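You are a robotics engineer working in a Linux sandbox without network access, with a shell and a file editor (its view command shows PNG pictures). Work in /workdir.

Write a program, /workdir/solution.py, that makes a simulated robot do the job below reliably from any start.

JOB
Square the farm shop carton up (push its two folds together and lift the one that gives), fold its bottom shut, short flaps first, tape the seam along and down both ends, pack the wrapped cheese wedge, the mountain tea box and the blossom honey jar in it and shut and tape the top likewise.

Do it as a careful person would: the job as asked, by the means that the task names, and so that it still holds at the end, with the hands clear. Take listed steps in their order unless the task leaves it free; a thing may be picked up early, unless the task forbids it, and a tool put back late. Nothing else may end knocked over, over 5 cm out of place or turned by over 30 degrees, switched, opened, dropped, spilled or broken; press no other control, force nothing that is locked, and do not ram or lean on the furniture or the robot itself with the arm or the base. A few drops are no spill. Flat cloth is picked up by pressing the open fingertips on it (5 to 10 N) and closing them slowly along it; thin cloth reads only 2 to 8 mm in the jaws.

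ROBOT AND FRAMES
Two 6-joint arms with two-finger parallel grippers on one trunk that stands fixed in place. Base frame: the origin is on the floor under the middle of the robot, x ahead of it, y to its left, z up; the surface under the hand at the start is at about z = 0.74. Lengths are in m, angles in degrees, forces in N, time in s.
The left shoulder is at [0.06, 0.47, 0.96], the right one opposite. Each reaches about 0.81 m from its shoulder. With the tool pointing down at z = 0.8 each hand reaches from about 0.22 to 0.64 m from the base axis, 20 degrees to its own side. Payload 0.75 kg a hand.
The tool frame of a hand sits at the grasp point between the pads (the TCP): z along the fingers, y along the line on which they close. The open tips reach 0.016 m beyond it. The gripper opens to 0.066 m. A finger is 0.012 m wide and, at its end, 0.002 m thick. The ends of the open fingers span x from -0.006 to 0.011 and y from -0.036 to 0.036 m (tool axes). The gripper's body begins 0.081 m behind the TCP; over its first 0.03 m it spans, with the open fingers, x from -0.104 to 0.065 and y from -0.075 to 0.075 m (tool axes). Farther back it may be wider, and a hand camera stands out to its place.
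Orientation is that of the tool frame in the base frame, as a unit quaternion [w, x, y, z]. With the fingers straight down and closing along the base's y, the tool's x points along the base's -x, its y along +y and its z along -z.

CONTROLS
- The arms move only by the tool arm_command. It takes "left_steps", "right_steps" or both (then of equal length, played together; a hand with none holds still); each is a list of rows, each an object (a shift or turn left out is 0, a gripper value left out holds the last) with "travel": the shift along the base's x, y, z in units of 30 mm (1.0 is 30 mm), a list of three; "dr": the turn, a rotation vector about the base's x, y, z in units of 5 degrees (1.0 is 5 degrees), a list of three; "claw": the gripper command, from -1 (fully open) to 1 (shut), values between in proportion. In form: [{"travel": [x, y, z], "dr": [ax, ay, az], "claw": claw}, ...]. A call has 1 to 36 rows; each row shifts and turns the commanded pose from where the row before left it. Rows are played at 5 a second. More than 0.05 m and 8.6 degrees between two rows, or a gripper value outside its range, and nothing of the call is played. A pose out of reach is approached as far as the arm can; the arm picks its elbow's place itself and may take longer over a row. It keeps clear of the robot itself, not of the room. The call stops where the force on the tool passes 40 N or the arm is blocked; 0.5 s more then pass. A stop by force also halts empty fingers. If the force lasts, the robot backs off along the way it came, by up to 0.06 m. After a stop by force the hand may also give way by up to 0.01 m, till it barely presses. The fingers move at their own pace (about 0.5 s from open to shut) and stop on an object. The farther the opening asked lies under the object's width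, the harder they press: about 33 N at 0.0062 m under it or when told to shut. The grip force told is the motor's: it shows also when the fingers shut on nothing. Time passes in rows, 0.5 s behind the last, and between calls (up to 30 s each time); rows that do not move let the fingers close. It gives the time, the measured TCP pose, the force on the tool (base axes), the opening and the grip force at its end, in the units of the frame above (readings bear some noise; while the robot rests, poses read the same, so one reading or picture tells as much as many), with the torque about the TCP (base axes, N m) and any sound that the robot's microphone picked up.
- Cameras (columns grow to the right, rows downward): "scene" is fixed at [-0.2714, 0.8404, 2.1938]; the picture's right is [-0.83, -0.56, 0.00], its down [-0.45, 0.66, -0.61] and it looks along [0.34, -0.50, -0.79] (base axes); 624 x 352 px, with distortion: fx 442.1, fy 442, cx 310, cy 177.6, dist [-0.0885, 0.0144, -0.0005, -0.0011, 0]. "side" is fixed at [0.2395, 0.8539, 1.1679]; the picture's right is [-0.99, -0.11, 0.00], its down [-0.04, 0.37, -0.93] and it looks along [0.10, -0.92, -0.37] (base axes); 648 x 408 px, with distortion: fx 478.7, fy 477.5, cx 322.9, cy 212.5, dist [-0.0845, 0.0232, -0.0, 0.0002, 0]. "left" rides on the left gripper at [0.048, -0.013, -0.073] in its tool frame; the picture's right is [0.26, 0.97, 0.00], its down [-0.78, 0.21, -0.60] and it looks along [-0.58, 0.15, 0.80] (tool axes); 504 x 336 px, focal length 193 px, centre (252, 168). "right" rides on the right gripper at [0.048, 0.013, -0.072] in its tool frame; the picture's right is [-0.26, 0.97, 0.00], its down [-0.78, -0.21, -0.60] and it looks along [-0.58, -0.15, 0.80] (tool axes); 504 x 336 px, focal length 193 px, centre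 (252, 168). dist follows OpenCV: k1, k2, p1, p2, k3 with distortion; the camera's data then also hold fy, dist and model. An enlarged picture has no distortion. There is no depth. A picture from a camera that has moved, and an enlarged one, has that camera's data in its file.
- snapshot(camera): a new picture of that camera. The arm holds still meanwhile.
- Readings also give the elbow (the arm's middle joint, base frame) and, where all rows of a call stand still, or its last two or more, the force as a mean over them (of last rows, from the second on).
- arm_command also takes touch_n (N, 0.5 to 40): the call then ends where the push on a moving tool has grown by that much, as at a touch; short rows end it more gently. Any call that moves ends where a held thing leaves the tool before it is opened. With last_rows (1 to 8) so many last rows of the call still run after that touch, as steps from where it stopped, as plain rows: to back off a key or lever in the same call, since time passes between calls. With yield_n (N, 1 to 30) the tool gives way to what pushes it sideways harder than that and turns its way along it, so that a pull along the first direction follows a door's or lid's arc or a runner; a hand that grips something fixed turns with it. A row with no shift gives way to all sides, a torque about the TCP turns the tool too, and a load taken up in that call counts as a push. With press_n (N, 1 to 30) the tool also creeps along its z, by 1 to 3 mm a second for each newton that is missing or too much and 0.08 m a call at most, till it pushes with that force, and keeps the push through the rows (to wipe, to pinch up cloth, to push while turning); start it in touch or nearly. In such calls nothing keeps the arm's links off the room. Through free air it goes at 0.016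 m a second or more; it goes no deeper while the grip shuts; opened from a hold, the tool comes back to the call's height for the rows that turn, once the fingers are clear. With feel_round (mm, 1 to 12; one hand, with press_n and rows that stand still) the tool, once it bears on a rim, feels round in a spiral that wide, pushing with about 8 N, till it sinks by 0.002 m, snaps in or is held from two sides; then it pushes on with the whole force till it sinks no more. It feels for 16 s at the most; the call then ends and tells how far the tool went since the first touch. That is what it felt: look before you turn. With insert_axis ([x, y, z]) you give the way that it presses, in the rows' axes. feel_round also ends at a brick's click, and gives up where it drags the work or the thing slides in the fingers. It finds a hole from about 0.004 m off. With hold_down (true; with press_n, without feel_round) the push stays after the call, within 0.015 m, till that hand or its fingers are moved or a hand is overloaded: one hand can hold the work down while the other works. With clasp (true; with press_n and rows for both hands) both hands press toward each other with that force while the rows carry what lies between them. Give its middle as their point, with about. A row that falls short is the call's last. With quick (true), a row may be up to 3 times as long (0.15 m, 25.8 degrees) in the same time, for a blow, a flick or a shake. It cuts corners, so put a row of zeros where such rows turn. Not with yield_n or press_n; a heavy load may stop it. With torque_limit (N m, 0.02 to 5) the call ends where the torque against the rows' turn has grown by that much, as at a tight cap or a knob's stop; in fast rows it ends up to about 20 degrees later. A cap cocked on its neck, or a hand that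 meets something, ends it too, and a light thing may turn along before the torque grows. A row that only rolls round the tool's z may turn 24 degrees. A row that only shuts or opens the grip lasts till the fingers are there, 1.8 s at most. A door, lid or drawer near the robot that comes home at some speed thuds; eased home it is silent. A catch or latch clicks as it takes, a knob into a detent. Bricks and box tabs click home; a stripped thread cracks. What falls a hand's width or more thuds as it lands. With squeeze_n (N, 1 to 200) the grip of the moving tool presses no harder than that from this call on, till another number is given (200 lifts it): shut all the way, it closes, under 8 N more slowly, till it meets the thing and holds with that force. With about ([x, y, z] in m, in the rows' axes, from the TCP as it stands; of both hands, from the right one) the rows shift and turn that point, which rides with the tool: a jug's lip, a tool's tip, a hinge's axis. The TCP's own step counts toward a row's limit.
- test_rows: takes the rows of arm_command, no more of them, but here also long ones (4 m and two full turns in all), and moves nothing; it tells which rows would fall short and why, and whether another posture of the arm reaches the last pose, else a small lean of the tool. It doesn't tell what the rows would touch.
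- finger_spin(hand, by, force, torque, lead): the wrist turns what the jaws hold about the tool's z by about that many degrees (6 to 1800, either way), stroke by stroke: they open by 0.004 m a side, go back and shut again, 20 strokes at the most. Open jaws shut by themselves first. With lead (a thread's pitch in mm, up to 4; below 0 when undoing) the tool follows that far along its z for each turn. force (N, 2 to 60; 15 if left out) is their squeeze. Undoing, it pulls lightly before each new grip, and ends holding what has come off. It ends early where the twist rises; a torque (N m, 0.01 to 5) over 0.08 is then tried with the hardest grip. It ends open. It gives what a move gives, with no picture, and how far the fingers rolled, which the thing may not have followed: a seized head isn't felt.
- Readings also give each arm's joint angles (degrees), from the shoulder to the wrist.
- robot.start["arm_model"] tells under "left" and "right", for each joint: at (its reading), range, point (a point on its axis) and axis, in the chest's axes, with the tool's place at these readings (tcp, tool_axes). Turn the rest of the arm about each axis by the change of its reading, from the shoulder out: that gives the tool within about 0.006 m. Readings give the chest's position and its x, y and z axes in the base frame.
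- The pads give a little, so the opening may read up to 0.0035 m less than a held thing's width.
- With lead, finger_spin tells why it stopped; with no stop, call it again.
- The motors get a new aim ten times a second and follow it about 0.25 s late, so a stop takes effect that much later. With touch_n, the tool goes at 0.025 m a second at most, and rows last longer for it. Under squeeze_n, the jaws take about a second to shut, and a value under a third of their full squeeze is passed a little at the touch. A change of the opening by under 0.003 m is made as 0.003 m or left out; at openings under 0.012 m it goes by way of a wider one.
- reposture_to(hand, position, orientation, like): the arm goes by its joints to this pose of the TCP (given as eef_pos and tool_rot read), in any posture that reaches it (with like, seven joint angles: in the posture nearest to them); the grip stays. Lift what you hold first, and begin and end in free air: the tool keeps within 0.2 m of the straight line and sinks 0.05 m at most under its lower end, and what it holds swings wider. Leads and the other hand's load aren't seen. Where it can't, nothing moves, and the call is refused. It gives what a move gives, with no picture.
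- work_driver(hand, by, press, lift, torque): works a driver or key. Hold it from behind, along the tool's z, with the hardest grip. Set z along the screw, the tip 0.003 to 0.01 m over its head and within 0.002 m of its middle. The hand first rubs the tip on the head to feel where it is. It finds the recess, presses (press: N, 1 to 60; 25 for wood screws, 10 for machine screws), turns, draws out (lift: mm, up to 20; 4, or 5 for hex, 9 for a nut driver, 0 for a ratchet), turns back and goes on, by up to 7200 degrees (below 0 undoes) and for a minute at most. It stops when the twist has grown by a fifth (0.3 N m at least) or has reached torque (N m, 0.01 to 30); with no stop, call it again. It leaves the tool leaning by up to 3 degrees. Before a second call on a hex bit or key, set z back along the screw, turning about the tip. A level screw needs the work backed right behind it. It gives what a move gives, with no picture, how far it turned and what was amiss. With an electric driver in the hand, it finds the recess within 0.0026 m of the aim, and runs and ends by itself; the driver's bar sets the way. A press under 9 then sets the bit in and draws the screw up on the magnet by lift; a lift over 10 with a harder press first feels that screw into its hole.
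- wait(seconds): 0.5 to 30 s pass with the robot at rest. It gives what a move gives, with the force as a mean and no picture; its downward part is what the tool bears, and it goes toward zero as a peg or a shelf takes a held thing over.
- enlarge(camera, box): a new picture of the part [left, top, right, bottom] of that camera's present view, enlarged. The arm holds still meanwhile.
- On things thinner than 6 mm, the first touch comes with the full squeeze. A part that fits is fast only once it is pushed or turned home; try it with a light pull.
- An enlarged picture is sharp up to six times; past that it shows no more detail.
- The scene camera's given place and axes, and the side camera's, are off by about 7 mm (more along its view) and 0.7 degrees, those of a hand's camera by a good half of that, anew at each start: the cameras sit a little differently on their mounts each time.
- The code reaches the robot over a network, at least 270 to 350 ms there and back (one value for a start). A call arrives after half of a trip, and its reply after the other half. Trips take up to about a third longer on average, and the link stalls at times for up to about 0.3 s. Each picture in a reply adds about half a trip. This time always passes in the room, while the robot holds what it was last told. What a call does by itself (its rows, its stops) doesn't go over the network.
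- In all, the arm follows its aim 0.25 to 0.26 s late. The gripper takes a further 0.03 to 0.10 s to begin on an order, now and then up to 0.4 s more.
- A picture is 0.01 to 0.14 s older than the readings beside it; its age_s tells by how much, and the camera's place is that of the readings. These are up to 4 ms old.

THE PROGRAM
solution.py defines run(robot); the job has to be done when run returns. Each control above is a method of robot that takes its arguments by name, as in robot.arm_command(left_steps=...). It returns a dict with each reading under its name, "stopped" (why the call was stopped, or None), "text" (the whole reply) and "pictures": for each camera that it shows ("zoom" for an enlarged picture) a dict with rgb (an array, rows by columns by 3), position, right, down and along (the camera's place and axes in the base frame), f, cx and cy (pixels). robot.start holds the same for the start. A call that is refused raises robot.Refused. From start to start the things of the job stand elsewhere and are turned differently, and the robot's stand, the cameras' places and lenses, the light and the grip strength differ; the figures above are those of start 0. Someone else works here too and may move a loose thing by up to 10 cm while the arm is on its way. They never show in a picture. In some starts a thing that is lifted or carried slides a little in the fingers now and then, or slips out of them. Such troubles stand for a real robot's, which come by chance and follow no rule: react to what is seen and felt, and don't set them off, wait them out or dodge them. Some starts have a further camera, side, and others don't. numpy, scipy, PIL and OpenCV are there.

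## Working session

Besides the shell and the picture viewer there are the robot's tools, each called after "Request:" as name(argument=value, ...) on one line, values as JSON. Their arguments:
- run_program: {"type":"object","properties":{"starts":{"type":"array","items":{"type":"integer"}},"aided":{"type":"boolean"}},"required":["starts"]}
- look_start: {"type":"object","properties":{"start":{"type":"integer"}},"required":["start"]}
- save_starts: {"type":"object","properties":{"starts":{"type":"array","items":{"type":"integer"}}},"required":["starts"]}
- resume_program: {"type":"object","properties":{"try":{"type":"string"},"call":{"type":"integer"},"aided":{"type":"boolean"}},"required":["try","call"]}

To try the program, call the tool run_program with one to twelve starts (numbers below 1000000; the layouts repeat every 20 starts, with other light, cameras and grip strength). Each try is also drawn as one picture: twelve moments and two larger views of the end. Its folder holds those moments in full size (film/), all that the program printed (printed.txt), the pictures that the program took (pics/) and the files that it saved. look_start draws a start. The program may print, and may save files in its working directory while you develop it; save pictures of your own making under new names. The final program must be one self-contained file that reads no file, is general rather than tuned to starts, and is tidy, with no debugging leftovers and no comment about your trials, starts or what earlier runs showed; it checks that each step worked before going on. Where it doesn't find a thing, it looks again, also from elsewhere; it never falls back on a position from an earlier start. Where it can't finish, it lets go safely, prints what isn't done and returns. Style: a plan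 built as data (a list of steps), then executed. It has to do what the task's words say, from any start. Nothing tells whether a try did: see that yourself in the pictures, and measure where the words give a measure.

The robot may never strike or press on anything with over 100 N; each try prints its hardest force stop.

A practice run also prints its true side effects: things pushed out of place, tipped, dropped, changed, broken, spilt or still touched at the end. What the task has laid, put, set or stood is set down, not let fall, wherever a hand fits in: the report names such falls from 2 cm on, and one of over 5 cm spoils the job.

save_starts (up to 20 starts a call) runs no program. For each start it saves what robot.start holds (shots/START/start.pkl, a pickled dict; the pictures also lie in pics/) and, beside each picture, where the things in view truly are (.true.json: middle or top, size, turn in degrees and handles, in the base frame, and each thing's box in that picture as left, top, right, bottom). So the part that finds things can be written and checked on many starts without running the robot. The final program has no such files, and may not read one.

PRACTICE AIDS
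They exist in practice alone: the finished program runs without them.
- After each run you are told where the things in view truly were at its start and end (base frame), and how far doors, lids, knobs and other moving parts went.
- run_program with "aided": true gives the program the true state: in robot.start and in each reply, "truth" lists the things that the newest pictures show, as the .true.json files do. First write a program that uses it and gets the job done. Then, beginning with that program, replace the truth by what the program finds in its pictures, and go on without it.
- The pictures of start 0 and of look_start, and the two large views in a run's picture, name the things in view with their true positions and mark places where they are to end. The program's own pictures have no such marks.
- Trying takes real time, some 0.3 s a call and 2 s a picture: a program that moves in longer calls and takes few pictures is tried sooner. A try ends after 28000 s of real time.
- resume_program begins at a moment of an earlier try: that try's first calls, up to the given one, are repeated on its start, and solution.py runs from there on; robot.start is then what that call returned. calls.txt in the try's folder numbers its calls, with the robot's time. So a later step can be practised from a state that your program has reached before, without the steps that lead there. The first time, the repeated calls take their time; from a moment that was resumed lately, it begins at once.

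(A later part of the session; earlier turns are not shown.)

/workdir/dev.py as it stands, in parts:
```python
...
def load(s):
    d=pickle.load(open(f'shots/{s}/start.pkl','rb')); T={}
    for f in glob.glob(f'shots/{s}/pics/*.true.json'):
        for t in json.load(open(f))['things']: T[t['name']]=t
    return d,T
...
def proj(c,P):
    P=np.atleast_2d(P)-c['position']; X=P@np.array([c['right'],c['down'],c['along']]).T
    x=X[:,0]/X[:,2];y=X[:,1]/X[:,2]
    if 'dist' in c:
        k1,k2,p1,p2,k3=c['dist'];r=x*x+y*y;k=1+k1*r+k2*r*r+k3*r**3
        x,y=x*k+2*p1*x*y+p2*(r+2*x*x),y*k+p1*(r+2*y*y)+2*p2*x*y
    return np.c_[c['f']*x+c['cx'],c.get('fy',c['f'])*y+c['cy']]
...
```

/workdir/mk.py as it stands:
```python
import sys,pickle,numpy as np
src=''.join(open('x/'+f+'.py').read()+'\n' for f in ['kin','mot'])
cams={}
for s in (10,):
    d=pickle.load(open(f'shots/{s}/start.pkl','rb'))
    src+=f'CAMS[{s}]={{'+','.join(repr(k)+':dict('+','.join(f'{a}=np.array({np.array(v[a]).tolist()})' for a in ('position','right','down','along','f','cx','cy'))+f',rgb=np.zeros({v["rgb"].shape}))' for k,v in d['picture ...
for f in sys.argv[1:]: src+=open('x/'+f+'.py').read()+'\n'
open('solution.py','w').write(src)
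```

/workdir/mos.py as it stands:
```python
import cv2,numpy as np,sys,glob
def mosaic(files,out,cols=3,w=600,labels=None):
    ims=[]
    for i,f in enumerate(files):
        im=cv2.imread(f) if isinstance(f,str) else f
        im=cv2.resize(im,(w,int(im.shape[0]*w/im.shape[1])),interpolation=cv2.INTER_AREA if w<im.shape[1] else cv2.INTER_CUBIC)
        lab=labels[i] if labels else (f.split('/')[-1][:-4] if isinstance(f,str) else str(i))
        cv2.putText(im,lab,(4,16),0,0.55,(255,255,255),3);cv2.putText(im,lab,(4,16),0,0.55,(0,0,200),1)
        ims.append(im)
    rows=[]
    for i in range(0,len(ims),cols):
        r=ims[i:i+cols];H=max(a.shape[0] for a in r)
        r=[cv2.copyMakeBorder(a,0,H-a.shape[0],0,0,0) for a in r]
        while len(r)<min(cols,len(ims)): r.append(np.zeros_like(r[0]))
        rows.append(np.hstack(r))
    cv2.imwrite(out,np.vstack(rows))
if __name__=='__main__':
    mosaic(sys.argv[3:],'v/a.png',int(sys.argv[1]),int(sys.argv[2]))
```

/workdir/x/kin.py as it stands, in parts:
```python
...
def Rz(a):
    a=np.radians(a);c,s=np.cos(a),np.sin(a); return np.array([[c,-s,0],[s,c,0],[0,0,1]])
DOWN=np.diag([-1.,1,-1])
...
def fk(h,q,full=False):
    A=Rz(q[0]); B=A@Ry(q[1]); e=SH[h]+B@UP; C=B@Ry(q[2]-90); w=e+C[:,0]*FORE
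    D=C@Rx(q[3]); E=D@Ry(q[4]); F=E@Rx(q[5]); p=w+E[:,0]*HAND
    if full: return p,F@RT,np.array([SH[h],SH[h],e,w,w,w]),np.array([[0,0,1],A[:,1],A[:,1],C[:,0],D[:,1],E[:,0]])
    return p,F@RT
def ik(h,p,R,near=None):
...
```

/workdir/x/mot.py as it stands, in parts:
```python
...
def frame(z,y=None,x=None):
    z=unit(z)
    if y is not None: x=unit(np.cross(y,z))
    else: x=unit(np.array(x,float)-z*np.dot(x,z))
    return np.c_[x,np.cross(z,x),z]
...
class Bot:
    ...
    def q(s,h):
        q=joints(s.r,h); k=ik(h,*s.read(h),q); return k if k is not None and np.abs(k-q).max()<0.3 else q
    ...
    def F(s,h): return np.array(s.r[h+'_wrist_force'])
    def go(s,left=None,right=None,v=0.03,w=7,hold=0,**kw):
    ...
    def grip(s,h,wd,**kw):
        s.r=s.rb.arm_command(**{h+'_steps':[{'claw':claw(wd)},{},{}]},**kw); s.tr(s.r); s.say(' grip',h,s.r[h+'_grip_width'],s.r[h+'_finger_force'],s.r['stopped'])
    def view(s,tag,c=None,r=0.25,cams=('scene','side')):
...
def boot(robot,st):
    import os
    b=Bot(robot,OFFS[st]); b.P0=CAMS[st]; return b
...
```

Request:
run_program(starts=[10])

```text
start 10: the program ran to its end; ended at 22 s after 10 calls; force stops 0; side effects: none; picture: runs/006_start10/film.png
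truly, at the start (base frame, m): farm shop carton middle [0.375, -0.125, 0.742], turned -90.0 degrees; wrapped cheese wedge middle [0.377, 0.276, 0.76], turned -153.0 degrees; farm shop carton inside top [0.33, -0.125, 0.818], turned -90.0 degrees; mountain tea box middle [0.527, 0.107, 0.76], turned -171.0 degrees; blossom honey jar middle [0.384, 0.109, 0.771], turned -175.0 degrees; farm shop carton left bottom flap middle [0.29, -0.09, 0.748], turned to 0.0 degrees (shut 90.0, open 0.0); farm shop carton left wall middle [0.375, -0.09, 0.748], turned to 2.0 degrees (shut 90.0, open 0.0); farm shop carton front bottom flap middle [0.286, -0.125, 0.742], turned to 0.0 degrees (shut 90.0, open 0.0); farm shop carton left top flap middle [0.46, -0.09, 0.748], turned to 0.0 degrees (shut 90.0, open 0.0); farm shop carton front top flap middle [0.464, -0.125, 0.742], turned to 0.0 degrees (shut 90.0, open 0.0); farm shop carton back bottom flap middle [0.286, -0.275, 0.751], turned to 0.0 degrees (shut 90.0, open 0.0); farm shop carton back wall middle [0.375, -0.275, 0.751], turned to 178.0 degrees (shut 90.0, open 0.0); farm shop carton right bottom flap middle [0.29, -0.31, 0.744], turned to -0.0 degrees (shut 90.0, open 0.0); farm shop carton right wall middle [0.375, -0.31, 0.744], turned to 2.0 degrees (shut 90.0, open 0.0); farm shop carton back top flap middle [0.464, -0.275, 0.751], turned to 0.0 degrees (shut 90.0, open 0.0); farm shop carton right top flap middle [0.46, -0.31, 0.744], turned to -0.0 degrees (shut 90.0, open 0.0)
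truly, at the end (base frame, m): farm shop carton middle [0.375, -0.125, 0.742], turned -90.0 degrees; wrapped cheese wedge middle [0.377, 0.276, 0.76], turned -153.0 degrees; farm shop carton inside top [0.33, -0.125, 0.818], turned -90.0 degrees; mountain tea box middle [0.527, 0.107, 0.76], turned -171.0 degrees; blossom honey jar middle [0.384, 0.109, 0.771], turned -175.0 degrees; farm shop carton left wall middle [0.375, -0.09, 0.748], turned to 2.0 degrees (shut 90.0, open 0.0); farm shop carton front top flap middle [0.464, -0.125, 0.742], turned to 0.0 degrees (shut 90.0, open 0.0); farm shop carton left top flap middle [0.46, -0.09, 0.748], turned to 0.0 degrees (shut 90.0, open 0.0); farm shop carton back wall middle [0.375, -0.275, 0.751], turned to 178.0 degrees (shut 90.0, open 0.0); farm shop carton left bottom flap middle [0.29, -0.09, 0.748], turned to 0.0 degrees (shut 90.0, open 0.0); farm shop carton front bottom flap middle [0.286, -0.125, 0.742], turned to 0.0 degrees (shut 90.0, open 0.0); farm shop carton back top flap middle [0.464, -0.275, 0.751], turned to 0.0 degrees (shut 90.0, open 0.0); farm shop carton back bottom flap middle [0.286, -0.275, 0.751], turned to 0.0 degrees (shut 90.0, open 0.0); farm shop carton right wall middle [0.375, -0.31, 0.744], turned to 2.0 degrees (shut 90.0, open 0.0); farm shop carton right top flap middle [0.46, -0.31, 0.744], turned to -0.0 degrees (shut 90.0, open 0.0); farm shop carton right bottom flap middle [0.29, -0.31, 0.744], turned to -0.0 degrees (shut 90.0, open 0.0)
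truly, parts that move: farm shop carton left bottom flap turns from 90 (shut) to 0 (open) degrees: 0 at the start, 0 to 0 on the way, 0 at the end; farm shop carton left wall turns from 90 (shut) to 0 (open) degrees: 2 at the start, 2 to 2 on the way, 2 at the end; farm shop carton front bottom flap turns from 90 (shut) to 0 (open) degrees: 0 at the start, 0 to 0 on the way, 0 at the end; farm shop carton left top flap turns from 90 (shut) to 0 (open) degrees: 0 at the start, 0 to 0 on the way, 0 at the end; farm shop carton front top flap turns from 90 (shut) to 0 (open) degrees: 0 at the start, 0 to 0 on the way, 0 at the end; farm shop carton back bottom flap turns from 90 (shut) to 0 (open) degrees: 0 at the start, 0 to 0 on the way, 0 at the end; farm shop carton back wall turns from 90 (shut) to 0 (open) degrees: 178 at the start, 178 to 178 on the way, 178 at the end; farm shop carton right bottom flap turns from 90 (shut) to 0 (open) degrees: -0 at the start, -0 to -0 on the way, -0 at the end
```

```bash
cd /workdir; python3 - <<'EOF'
from dev import *
L=pickle.load(open('runs/006_start10/hand.pkl','rb')); ims=[]
for k,((p,R),c) in enumerate(L[:3]):
    s=2400; ax=R[:,0] if k==0 else R[:,1]
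    X,Y=np.meshgrid(np.arange(-0.14,0.12,1/s),np.arange(-0.25,0.04,1/s))
    P=p+X[...,None]*ax+Y[...,None]*R[:,2]; q=proj(c,P.reshape(-1,3)).reshape(X.shape+(2,)).astype(np.float32)
    im=cv2.remap(c['rgb'][:,:,::-1].copy(),q[...,0],q[...,1],cv2.INTER_CUBIC); im=np.uint8(255*(im/255.)**0.6)
    for x in np.arange(-0.12,0.12,0.02):
        i=int((x+0.14)*s); cv2.line(im,(i,0),(i,im.shape[0]),(255,255,255) if abs(x)<1e-6 else (200,160,0),1); cv2.putText(im,'%d'%round(x*1000),(i+2,im.shape[0]-4),0,0.4,(0,0,255),1)
    for y in np.arange(-0.24,0.04,0.02):
        i=int((y+0.25)*s); cv2.line(im,(0,i),(im.shape[1],i),(255,255,255) if abs(y)<1e-6 else (200,160,0),1); cv2.putText(im,'%d'%round(y*1000),(2,i-2),0,0.4,(0,0,255),1)
    ims.append(im)
mosaic(ims,'v/a.png',3,624,['x','y open','y shut'])
EOF
```

```text
(no output)
```

View /workdir/v/a.png

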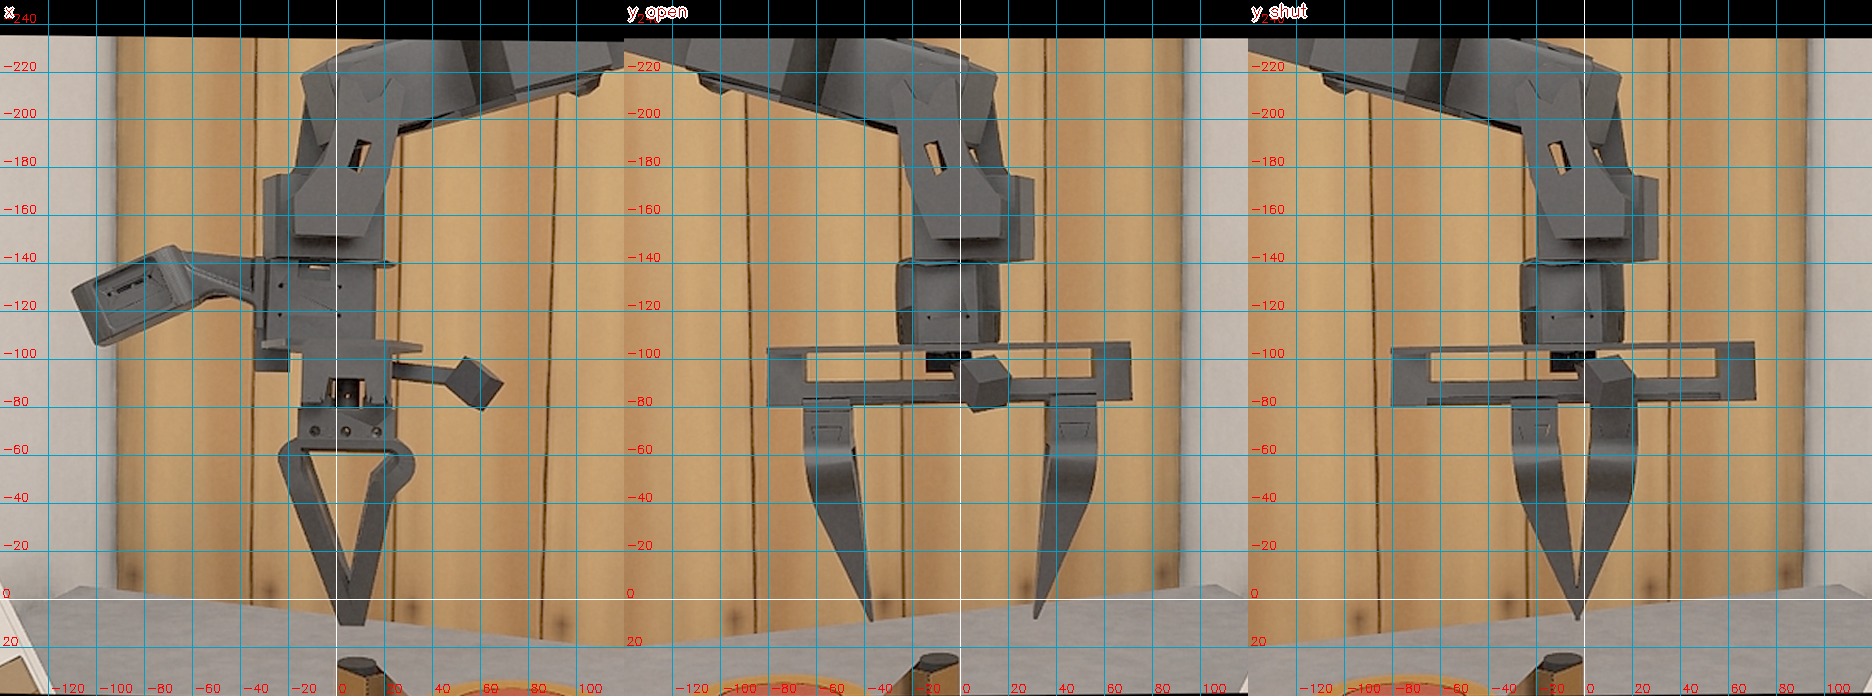

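```bash
cd /workdir
cat > x/e2.py <<'EOF'
A=np.array
tip=lambda p,R,o=(0,0,0.016):(A(p)-R@A(o),R)
def tiltR(a,sg,**k):
    a=np.radians(a); return [0,sg*np.sin(a),-np.cos(a)]
def run(robot):
    b=boot(robot,10)
    x0=0.375; yl=-0.015; yh=-0.235; C=[0.375,-0.18,0.8]
    J=Rz(-50)@DOWN
    b.go(left=[([0.384,0.109,0.88],J),([0.384,0.109,0.82],J)],hold=2)
    b.go(left=([0.384,0.109,0.785],J),v=0.01,hold=1); b.grip('left',0.03)
    b.go(left=[([0.384,0.109,0.88],J),([0.30,0.39,0.88],DOWN),([0.30,0.39,0.81],DOWN)])
    b.go(left=([0.30,0.39,0.785],DOWN),v=0.01); b.grip('left',0.066)
    b.go(left=([0.30,0.39,0.9],DOWN))
    RL=frame(tiltR(45,-1),x=[0,1,0])
    RR=frame(tiltR(17,1),y=[0,1,0]); o=(0,-0.033,0.016)
    b.go(left=tip([x0,yl+0.02,0.88],RL)+(0,),right=tip([x0,-0.40,0.86],RR,o))
    b.go(left=tip([x0,yl+0.02,0.76],RL),right=tip([x0,-0.40,0.76],RR,o),v=0.02,hold=1)
    for z in (0.75,0.745,0.742,0.739):
        b.go(left=tip([x0,yl+0.02,z],RL),right=tip([x0,-0.40,z],RR,o),v=0.005,hold=1)
    b.view('down',C,cams=('scene','side','left','right'))
    for d in (0.01,0.0,-0.004,-0.008):
        b.go(left=tip([x0,yl+max(d,0)+0.003,0.740],RL),right=tip([x0,-0.385-d,0.740],RR,o),v=0.005,hold=1)
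    b.view('push',C,cams=('scene','side','left','right'))
    for a in (5,10,20,35,50,70,90):
        r=0.143
        b.go(right=tip([x0,yh-r*np.cos(np.radians(a)),0.740+(r-0.015*a/90)*np.sin(np.radians(a))],RR,o),v=0.008,hold=1)
        b.view('a%d'%a,C,cams=('scene','side') if a in(20,50,90) else ('side',))
    b.go(right=tip([x0,-0.28,0.93],RR,o),v=0.01)
    b.view('rel',C)
EOF
python3 mk.py e2
```

```text
(no output)
```

Request:
run_program(starts=[10], aided=true)

```text
start 10: the program ran to its end; ended at 57 s after 45 calls; force stops 0; side effects: none; picture: runs/007_start10/film.png
truly, at the start (base frame, m): farm shop carton middle [0.375, -0.125, 0.742], turned -90.0 degrees; wrapped cheese wedge middle [0.377, 0.276, 0.76], turned -153.0 degrees; farm shop carton inside top [0.33, -0.125, 0.818], turned -90.0 degrees; mountain tea box middle [0.527, 0.107, 0.76], turned -171.0 degrees; blossom honey jar middle [0.384, 0.109, 0.771], turned -175.0 degrees; farm shop carton left bottom flap middle [0.29, -0.09, 0.748], turned to 0.0 degrees (shut 90.0, open 0.0); farm shop carton left wall middle [0.375, -0.09, 0.748], turned to 2.0 degrees (shut 90.0, open 0.0); farm shop carton front bottom flap middle [0.286, -0.125, 0.742], turned to 0.0 degrees (shut 90.0, open 0.0); farm shop carton left top flap middle [0.46, -0.09, 0.748], turned to 0.0 degrees (shut 90.0, open 0.0); farm shop carton front top flap middle [0.464, -0.125, 0.742], turned to 0.0 degrees (shut 90.0, open 0.0); farm shop carton back bottom flap middle [0.286, -0.275, 0.751], turned to 0.0 degrees (shut 90.0, open 0.0); farm shop carton back wall middle [0.375, -0.275, 0.751], turned to 178.0 degrees (shut 90.0, open 0.0); farm shop carton right bottom flap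 middle [0.29, -0.31, 0.744], turned to -0.0 degrees (shut 90.0, open 0.0); farm shop carton right wall middle [0.375, -0.31, 0.744], turned to 2.0 degrees (shut 90.0, open 0.0); farm shop carton back top flap middle [0.464, -0.275, 0.751], turned to 0.0 degrees (shut 90.0, open 0.0); farm shop carton right top flap middle [0.46, -0.31, 0.744], turned to -0.0 degrees (shut 90.0, open 0.0)
truly, at the end (base frame, m): farm shop carton middle [0.376, -0.122, 0.742], turned -90.0 degrees; wrapped cheese wedge middle [0.377, 0.276, 0.76], turned -153.0 degrees; farm shop carton inside top [0.331, -0.122, 0.818], turned -90.0 degrees; mountain tea box middle [0.527, 0.107, 0.76], turned -171.0 degrees; blossom honey jar middle [0.301, 0.389, 0.771], turned -125.0 degrees; farm shop carton left wall middle [0.376, -0.087, 0.748], turned to 2.0 degrees (shut 90.0, open 0.0); farm shop carton left top flap middle [0.461, -0.087, 0.748], turned to 0.0 degrees (shut 90.0, open 0.0); farm shop carton left bottom flap middle [0.291, -0.087, 0.748], turned to 0.0 degrees (shut 90.0, open 0.0); farm shop carton front top flap middle [0.464, -0.122, 0.742], turned to 0.0 degrees (shut 90.0, open 0.0); farm shop carton front bottom flap middle [0.287, -0.122, 0.742], turned to 0.0 degrees (shut 90.0, open 0.0); farm shop carton back wall middle [0.375, -0.272, 0.751], turned to 178.0 degrees (shut 90.0, open 0.0); farm shop carton right wall middle [0.375, -0.307, 0.744], turned to 2.0 degrees (shut 90.0, open 0.0); farm shop carton back bottom flap middle [0.286, -0.272, 0.751], turned to 0.0 degrees (shut 90.0, open 0.0); farm shop carton back top flap middle [0.464, -0.272, 0.751], turned to 0.0 degrees (shut 90.0, open 0.0); farm shop carton right bottom flap middle [0.29, -0.307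, 0.744], turned to -0.0 degrees (shut 90.0, open 0.0); farm shop carton right top flap middle [0.46, -0.307, 0.744], turned to -0.0 degrees (shut 90.0, open 0.0)
truly, parts that move: farm shop carton left bottom flap turns from 90 (shut) to 0 (open) degrees: 0 at the start, 0 to 0 on the way, 0 at the end; farm shop carton left wall turns from 90 (shut) to 0 (open) degrees: 2 at the start, 2 to 2 on the way, 2 at the end; farm shop carton front bottom flap turns from 90 (shut) to 0 (open) degrees: 0 at the start, 0 to 0 on the way, 0 at the end; farm shop carton left top flap turns from 90 (shut) to 0 (open) degrees: 0 at the start, 0 to 0 on the way, 0 at the end; farm shop carton front top flap turns from 90 (shut) to 0 (open) degrees: 0 at the start, 0 to 0 on the way, 0 at the end; farm shop carton back bottom flap turns from 90 (shut) to 0 (open) degrees: 0 at the start, 0 to 0 on the way, 0 at the end; farm shop carton back wall turns from 90 (shut) to 0 (open) degrees: 178 at the start, 178 to 178 on the way, 178 at the end; farm shop carton right bottom flap turns from 90 (shut) to 0 (open) degrees: -0 at the start, -0 to -0 on the way, -0 at the end
```

```bash
cd /workdir; R=runs/007_start10; tail -n +10 $R/log.txt | head -32| cut -c1-130; python3 mos.py 4 450 $R/v01* $R/v04* $R/v07*
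```

```text
 t21 left [0.372 0.019 0.77 ] err mm [-3.2  2.5 -1.1] [-0.1  1.1 -0.7] F [-2.2  1.8  3.7] w 0.0 q [-44.  43.  97. -82.  32. 114.]
 t21 right [ 0.375 -0.373  0.794] err mm [0.  0.4 9. ] [ 0.8 -0.1 -0.3] F [ 1.5 -0.4  3.7] w 0.066 q [  8.  17. 128.  26.  39. -20
 t23 left [0.37 0.02 0.76] err mm [-5.2  3.8 -1.4] [ 0.2  1.4 -0.8] F [-4.8  5.2  4.4] w 0.0 q [-44.  44.  96. -83.  32. 116.]
 t23 right [ 0.376 -0.372  0.783] err mm [0.7 1.4 7.8] [ 0.8 -0.3 -0.2] F [ 2.8 -0.6  4.5] w 0.066 q [  8.  19. 128.  28.  37. -22
 t24 left [0.37  0.02  0.758] err mm [-4.9  3.5  1.7] [-0.   1.5 -0.7] F [-7.7  8.2  8.5] w 0.0 q [-44.  44.  96. -84.  32. 116.]
 t24 right [ 0.376 -0.372  0.778] err mm [0.5 1.1 7.8] [ 0.8 -0.4 -0.3] F [ 1.7 -0.2  3.9] w 0.066 q [  8.  20. 128.  29.  36. -23
 t25 left [0.37  0.019 0.758] err mm [-4.6  3.2  4.5] [-0.2  1.3 -0.7] F [-9.7 10.2 12.8] w 0.0 q [-44.  44.  96. -84.  32. 117.]
 t25 right [ 0.375 -0.372  0.775] err mm [0.5 1.2 7.9] [ 0.9 -0.3 -0.3] F [ 1.5 -0.8  4.5] w 0.066 q [  8.  20. 128.  29.  35. -23
 t26 left [0.371 0.02  0.758] err mm [-4.1  3.2  7.5] [-0.4  1.6 -0.7] F [-12.2  15.5  18.5] w 0.0 q [-44.  45.  96. -85.  32. 117
 t26 right [ 0.376 -0.372  0.771] err mm [0.7 0.8 6.7] [ 0.7 -0.3 -0.4] F [1.5 0.1 3.1] w 0.066 q [  8.  21. 128.  30.  35. -24.]
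# down t26 [0.375, -0.125, 0.742] -90.0 0 bbf=0 btf=0 bw=178 fbf=0 ftf=0 lbf=0 ltf=0 lw=2 rbf=-0 rtf=-0 rw=2
 t30 left [0.374 0.016 0.758] err mm [-1.   6.5  6.5] [-0.6  1.5 -0.4] F [-11.8  14.3  15.9] w 0.0 q [-44.  45.  95. -84.  32. 116
 t30 right [ 0.374 -0.368  0.77 ] err mm [-1.5 -0.   5.5] [ 0.6 -0.2 -0.3] F [0.6 0.2 0.7] w 0.066 q [  9.  21. 128.  30.  34. -23
 t31 left [0.379 0.009 0.758] err mm [ 3.9 10.1  6.6] [-0.6  1.4  0.2] F [-9.5 15.9 15.1] w 0.0 q [-44.  46.  93. -83.  31. 114.]
 t31 right [ 0.371 -0.359  0.771] err mm [-3.5 -0.9  5.6] [ 0.7  0.2 -0.1] F [-4.8 -1.1  2.9] w 0.066 q [ 10.  21. 128.  30.  34. 
 t32 left [0.379 0.009 0.758] err mm [4.2 9.5 6.5] [-0.6  1.2  0.3] F [-8.6 14.2 14.8] w 0.0 q [-44.  46.  93. -83.  31. 114.]
 t32 right [ 0.371 -0.355  0.77 ] err mm [-3.6 -0.6  4.8] [ 0.7  0.2 -0.2] F [-4.  -2.2  3.5] w 0.066 q [ 11.  21. 128.  30.  34. 
 t34 left [0.379 0.009 0.758] err mm [4.3 9.3 6.5] [-0.6  1.2  0.3] F [-8.1 14.4 13.9] w 0.0 q [-44.  46.  93. -83.  31. 114.]
 t34 right [ 0.371 -0.352  0.77 ] err mm [-4.4 -1.5  4.7] [ 0.7  0.3 -0.2] F [-4.9 -2.5  3.5] w 0.066 q [ 12.  21. 128.  30.  34. 
# push t34 [0.376, -0.122, 0.742] -90.0 0 bbf=0 btf=0 bw=178 fbf=0 ftf=0 lbf=0 ltf=0 lw=2 rbf=-0 rtf=-0 rw=2
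 t37 right [ 0.369 -0.351  0.775] err mm [-6.4 -0.3 -1.8] [ 0.7  1.  -0.3] F [ 0.7  0.4 -6.8] w 0.066 q [ 12.  20. 128.  29.  35. 
# a5 t37 [0.376, -0.122, 0.742] -90.0 0 bbf=0 btf=0 bw=178 fbf=0 ftf=0 lbf=0 ltf=0 lw=2 rbf=-0 rtf=-0 rw=2
 t39 right [ 0.37  -0.351  0.788] err mm [-5.4 -1.8 -1.7] [ 0.7  1.1 -0.3] F [-0.9 -0.5 -7. ] w 0.066 q [ 12.  18. 128.  27.  38. 
# a10 t39 [0.376, -0.122, 0.742] -90.0 0 bbf=0 btf=0 bw=178 fbf=0 ftf=0 lbf=0 ltf=0 lw=2 rbf=-0 rtf=-0 rw=2
 t41 right [ 0.368 -0.345  0.81 ] err mm [-6.6 -2.6 -2.3] [ 0.8  1.2 -0.3] F [-0.9 -0.3 -7.3] w 0.066 q [ 13.  14. 127.  24.  41. 
# a20 t41 [0.376, -0.122, 0.742] -90.0 0 bbf=0 btf=0 bw=178 fbf=0 ftf=0 lbf=0 ltf=0 lw=2 rbf=-0 rtf=-0 rw=2
 t44 right [ 0.371 -0.326  0.841] err mm [-3.7 -0.8 -2.5] [ 0.4  1.3 -0.4] F [ 0.8 -0.3 -6.8] w 0.066 q [ 16.  11. 124.  21.  46. 
# a35 t44 [0.376, -0.122, 0.742] -90.0 0 bbf=0 btf=0 bw=178 fbf=0 ftf=0 lbf=0 ltf=0 lw=2 rbf=-0 rtf=-0 rw=2
 t46 right [ 0.371 -0.301  0.864] err mm [-4.1 -1.3 -3.8] [ 0.6  1.1 -0.3] F [ 0.8  0.8 -6.1] w 0.066 q [ 20.   8. 122.  19.  49. 
# a50 t46 [0.376, -0.122, 0.742] -90.0 0 bbf=0 btf=0 bw=178 fbf=0 ftf=0 lbf=0 ltf=0 lw=2 rbf=-0 rtf=-0 rw=2
 t50 right [ 0.371 -0.259  0.885] err mm [-3.7 -1.6 -3.4] [ 0.4  0.7 -0.3] F [-2.7 -1.3 -4.2] w 0.066 q [ 27.   8. 117.  17.  51. 
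# a70 t50 [0.376, -0.122, 0.742] -90.0 0 bbf=0 btf=0 bw=178 fbf=0 ftf=0 lbf=0 ltf=0 lw=2 rbf=-0 rtf=-0 rw=2
```

View /workdir/v/a.png

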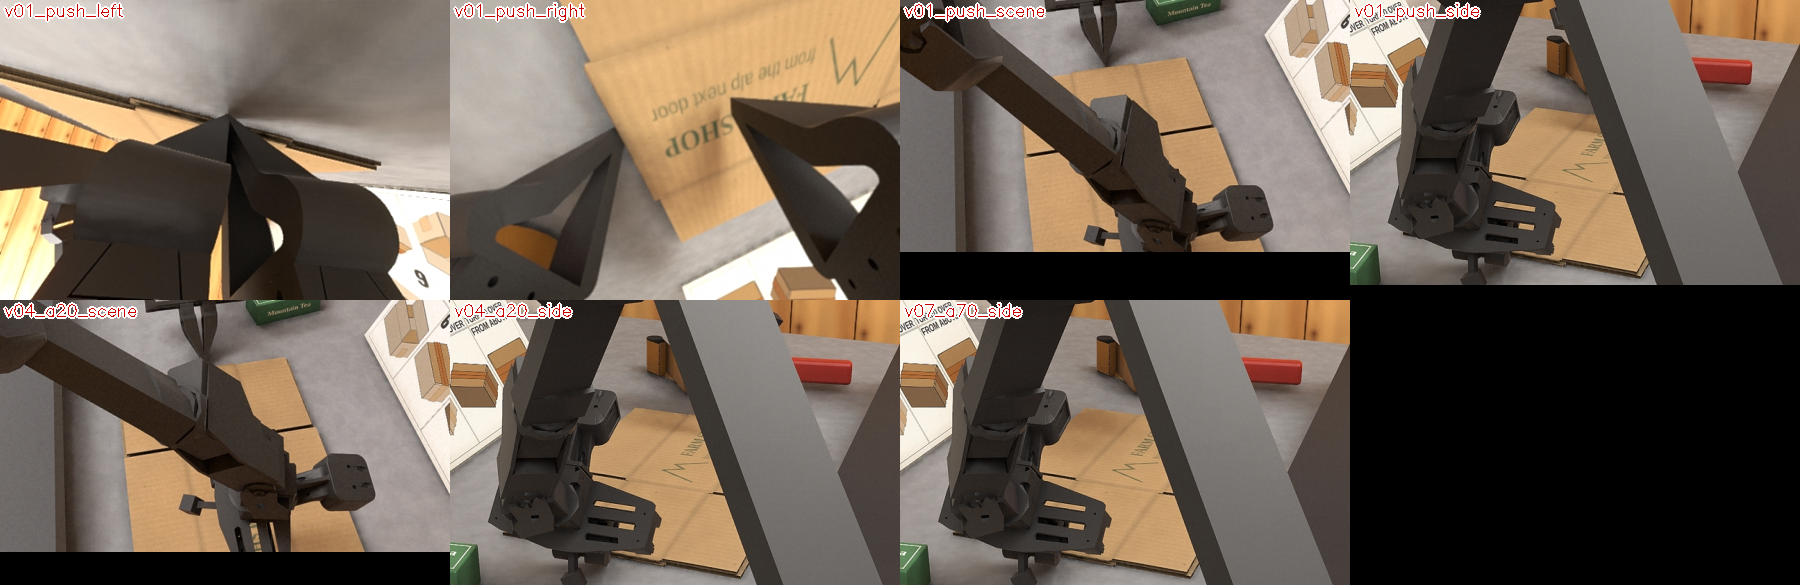

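```bash
cd /workdir; cat > x/e4.py <<'EOF'
A=np.array
def run(robot):
    b=Bot(robot,{'left':[0]*6,'right':[0]*6}); rng=np.random.default_rng(0); L=[]
    Q0={'left':A([-5,10,90,-20,70,0.]),'right':A([5,10,90,20,70,0.])}
    def go(Q,v,hold):
        b.go(left=fk('left',Q['left']),right=fk('right',Q['right']),v=v,w=v*230,hold=hold)
        L.append({h:(ik(h,*b.cmd[h],Q[h]),b.q(h),b.F(h),A(b.r[h+'_moment']),v,hold,b.r['clock']) for h in Q})
    for k in range(14):
        while 1:
            Q={h:Q0[h]+rng.uniform(-1,1,6)*[15,25,30,40,30,60] for h in Q0}
            if all(fk(h,Q[h])[0][2]>0.87 and fk(h,Q[h])[0][0]<0.55 and abs(fk(h,Q[h])[0][1])>0.25 for h in Q): break
        go(Q,0.03,0); go(Q,0.03,2)
        for i in range(7):
            s=[0.3,1,3][rng.integers(3)]
            Q={h:Q[h]+rng.uniform(-1,1,6)*s for h in Q}; go(Q,0.006,1)
    pickle.dump(L,open('lag.pkl','wb'))
EOF
python3 mk.py e4
```

```text
(no output)
```

Request:
run_program(starts=[10,2], aided=true)

```text
start 10: the program ran to its end; ended at 216 s after 126 calls; force stops 0; side effects: none; picture: runs/008_start10/film.png
truly, at the start (base frame, m): farm shop carton middle [0.375, -0.125, 0.742], turned -90.0 degrees; wrapped cheese wedge middle [0.377, 0.276, 0.76], turned -153.0 degrees; farm shop carton inside top [0.33, -0.125, 0.818], turned -90.0 degrees; mountain tea box middle [0.527, 0.107, 0.76], turned -171.0 degrees; blossom honey jar middle [0.384, 0.109, 0.771], turned -175.0 degrees; farm shop carton left bottom flap middle [0.29, -0.09, 0.748], turned to 0.0 degrees (shut 90.0, open 0.0); farm shop carton left wall middle [0.375, -0.09, 0.748], turned to 2.0 degrees (shut 90.0, open 0.0); farm shop carton front bottom flap middle [0.286, -0.125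, 0.742], turned to 0.0 degrees (shut 90.0, open 0.0); farm shop carton left top flap middle [0.46, -0.09, 0.748], turned to 0.0 degrees (shut 90.0, open 0.0); farm shop carton front top flap middle [0.464, -0.125, 0.742], turned to 0.0 degrees (shut 90.0, open 0.0); farm shop carton back bottom flap middle [0.286, -0.275, 0.751], turned to 0.0 degrees (shut 90.0, open 0.0); farm shop carton back wall middle [0.375, -0.275, 0.751], turned to 178.0 degrees (shut 90.0, open 0.0); farm shop carton right bottom flap middle [0.29, -0.31, 0.744], turned to -0.0 degrees (shut 90.0, open 0.0); farm shop carton right wall middle [0.375, -0.31, 0.744], turned to 2.0 degrees (shut 90.0, open 0.0); farm shop carton back top flap middle [0.464, -0.275, 0.751], turned to 0.0 degrees (shut 90.0, open 0.0); farm shop carton right top flap middle [0.46, -0.31, 0.744], turned to -0.0 degrees (shut 90.0, open 0.0)
truly, at the end (base frame, m): farm shop carton middle [0.375, -0.125, 0.742], turned -90.0 degrees; wrapped cheese wedge middle [0.377, 0.276, 0.76], turned -153.0 degrees; farm shop carton inside top [0.33, -0.125, 0.818], turned -90.0 degrees; mountain tea box middle [0.527, 0.107, 0.76], turned -171.0 degrees; blossom honey jar middle [0.384, 0.109, 0.771], turned -175.0 degrees; farm shop carton left wall middle [0.375, -0.09, 0.748], turned to 2.0 degrees (shut 90.0, open 0.0); farm shop carton left bottom flap middle [0.29, -0.09, 0.748], turned to 0.0 degrees (shut 90.0, open 0.0)
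truly, parts that move: farm shop carton left bottom flap turns from 90 (shut) to 0 (open) degrees: 0 at the start, 0 to 0 on the way, 0 at the end; farm shop carton left wall turns from 90 (shut) to 0 (open) degrees: 2 at the start, 2 to 2 on the way, 2 at the end; farm shop carton front bottom flap turns from 90 (shut) to 0 (open) degrees: 0 at the start, 0 to 0 on the way, 0 at the end; farm shop carton left top flap turns from 90 (shut) to 0 (open) degrees: 0 at the start, 0 to 0 on the way, 0 at the end; farm shop carton front top flap turns from 90 (shut) to 0 (open) degrees: 0 at the start, 0 to 0 on the way, 0 at the end; farm shop carton back bottom flap turns from 90 (shut) to 0 (open) degrees: 0 at the start, 0 to 0 on the way, 0 at the end; farm shop carton back wall turns from 90 (shut) to 0 (open) degrees: 178 at the start, 178 to 178 on the way, 178 at the end; farm shop carton right bottom flap turns from 90 (shut) to 0 (open) degrees: -0 at the start, -0 to -0 on the way, -0 at the end

start 2: the program ran to its end; ended at 223 s after 126 calls; force stops 0; side effects: none; picture: runs/008_start2/film.png
truly, at the start (base frame, m): farm shop carton middle [0.465, -0.086, 0.742], turned -98.0 degrees; wrapped cheese wedge middle [0.246, 0.128, 0.76], turned 143.0 degrees; farm shop carton inside top [0.421, -0.08, 0.818], turned -98.0 degrees; mountain tea box middle [0.388, 0.207, 0.76], turned -94.0 degrees; blossom honey jar middle [0.464, 0.077, 0.771], turned 82.0 degrees; farm shop carton back bottom flap middle [0.357, -0.222, 0.751], turned to 0.0 degrees (shut 90.0, open 0.0); farm shop carton front bottom flap middle [0.377, -0.074, 0.742], turned to 0.0 degrees (shut 90.0, open 0.0); farm shop carton right bottom flap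 middle [0.356, -0.258, 0.744], turned to -0.0 degrees (shut 90.0, open 0.0); farm shop carton left bottom flap middle [0.385, -0.039, 0.748], turned to 0.0 degrees (shut 90.0, open 0.0); farm shop carton back wall middle [0.445, -0.234, 0.751], turned to 178.0 degrees (shut 90.0, open 0.0); farm shop carton right wall middle [0.44, -0.269, 0.744], turned to 2.0 degrees (shut 90.0, open 0.0); farm shop carton left wall middle [0.469, -0.051, 0.748], turned to 2.0 degrees (shut 90.0, open 0.0); farm shop carton back top flap middle [0.533, -0.246, 0.751], turned to 0.0 degrees (shut 90.0, open 0.0); farm shop carton front top flap middle [0.553, -0.098, 0.742], turned to 0.0 degrees (shut 90.0, open 0.0); farm shop carton right top flap middle [0.524, -0.28, 0.744], turned to -0.0 degrees (shut 90.0, open 0.0); farm shop carton left top flap middle [0.554, -0.062, 0.748], turned to 0.0 degrees (shut 90.0, open 0.0)
truly, at the end (base frame, m): farm shop carton middle [0.465, -0.086, 0.742], turned -98.0 degrees; wrapped cheese wedge middle [0.246, 0.128, 0.76], turned 143.0 degrees; farm shop carton inside top [0.421, -0.08, 0.818], turned -98.0 degrees; mountain tea box middle [0.388, 0.207, 0.76], turned -94.0 degrees; blossom honey jar middle [0.464, 0.077, 0.771], turned 82.0 degrees; farm shop carton left bottom flap middle [0.385, -0.039, 0.748], turned to 0.0 degrees (shut 90.0, open 0.0); farm shop carton left wall middle [0.469, -0.051, 0.748], turned to 2.0 degrees (shut 90.0, open 0.0); farm shop carton front bottom flap middle [0.377, -0.074, 0.742], turned to 0.0 degrees (shut 90.0, open 0.0)
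truly, parts that move: farm shop carton back bottom flap turns from 90 (shut) to 0 (open) degrees: 0 at the start, 0 to 0 on the way, 0 at the end; farm shop carton front bottom flap turns from 90 (shut) to 0 (open) degrees: 0 at the start, 0 to 0 on the way, 0 at the end; farm shop carton right bottom flap turns from 90 (shut) to 0 (open) degrees: -0 at the start, -0 to -0 on the way, -0 at the end; farm shop carton left bottom flap turns from 90 (shut) to 0 (open) degrees: 0 at the start, 0 to 0 on the way, 0 at the end; farm shop carton back wall turns from 90 (shut) to 0 (open) degrees: 178 at the start, 178 to 178 on the way, 178 at the end; farm shop carton right wall turns from 90 (shut) to 0 (open) degrees: 2 at the start, 2 to 2 on the way, 2 at the end; farm shop carton left wall turns from 90 (shut) to 0 (open) degrees: 2 at the start, 2 to 2 on the way, 2 at the end; farm shop carton back top flap turns from 90 (shut) to 0 (open) degrees: 0 at the start, 0 to 0 on the way, 0 at the end
```

```bash
cd /workdir; cat > plot.py <<'EOF'
import cv2,numpy as np
def plot(series,title='',w=310,h=200,line=False):
    im=np.full((h,w,3),255,np.uint8); X=np.concatenate([np.array(s[0],float) for s in series]);Y=np.concatenate([np.array(s[1],float) for s in series])
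    x0,x1,y0,y1=X.min(),X.max()+1e-9,Y.min(),Y.max()+1e-9
    f=lambda x,y:(int(35+(x-x0)/(x1-x0)*(w-45)),int(h-18-(y-y0)/(y1-y0)*(h-36)))
    cv2.line(im,f(x0,0),f(x1,0),(200,200,200)); cv2.line(im,f(0,y0),f(0,y1),(200,200,200))
    for s,c in zip(series,[(200,0,0),(0,0,220),(0,150,0),(0,140,200),(150,0,150),(0,0,0)]):
        P=[f(x,y) for x,y in zip(s[0],s[1])]
        for p in P: cv2.circle(im,p,2,c,-1)
        if line: cv2.polylines(im,[np.int32(P)],False,c)
    for t,p in ((title,(60,12)),('%.3g'%y1,(0,20)),('%.3g'%y0,(0,h-18)),('%.3g'%x0,(30,h-3)),('%.3g'%x1,(w-45,h-3))): cv2.putText(im,t,p,0,0.4,(0,0,0))
    return im
EOF
python3 - <<'EOF'
import sys; sys.path.insert(0,'x')
from kin import *
from plot import *
np.set_printoptions(precision=3,suppress=True,linewidth=170)
rows=[]
for s,h in ((10,'right'),(2,'left')):
    L=[l[h] for l in pickle.load(open(f'runs/008_start{s}/lag.pkl','rb'))]
    qc=np.array([l[0] for l in L]);q=np.array([l[1] for l in L]); e=qc-q; dq=np.diff(q,axis=0,prepend=q[:1]); v=np.array([l[4] for l in L]); hold=np.array([l[5] for l in L])
    tau=[]
    for l in L:
        p,R,O,Ax=fk(h,l[1],True); tau.append([Ax[j]@(np.cross(p-O[j],l[2])+l[3]) for j in range(6)])
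    tau=np.array(tau); sl=v<0.01
    rows.append(np.hstack([plot([(np.clip(dq[m,j],-4,4),e[m,j]) for m in (sl,~sl&(hold==0),~sl&(hold==2))],f'{s}{h} e vs dq j{j}') for j in range(6)]))
    rows.append(np.hstack([plot([(e[m,j],tau[m,j]) for m in (sl,~sl&(hold==0),~sl&(hold==2))],f'tau vs e j{j}') for j in range(6)]))
cv2.imwrite('v/a.png',np.vstack(rows))
EOF
```

```text
(no output)
```

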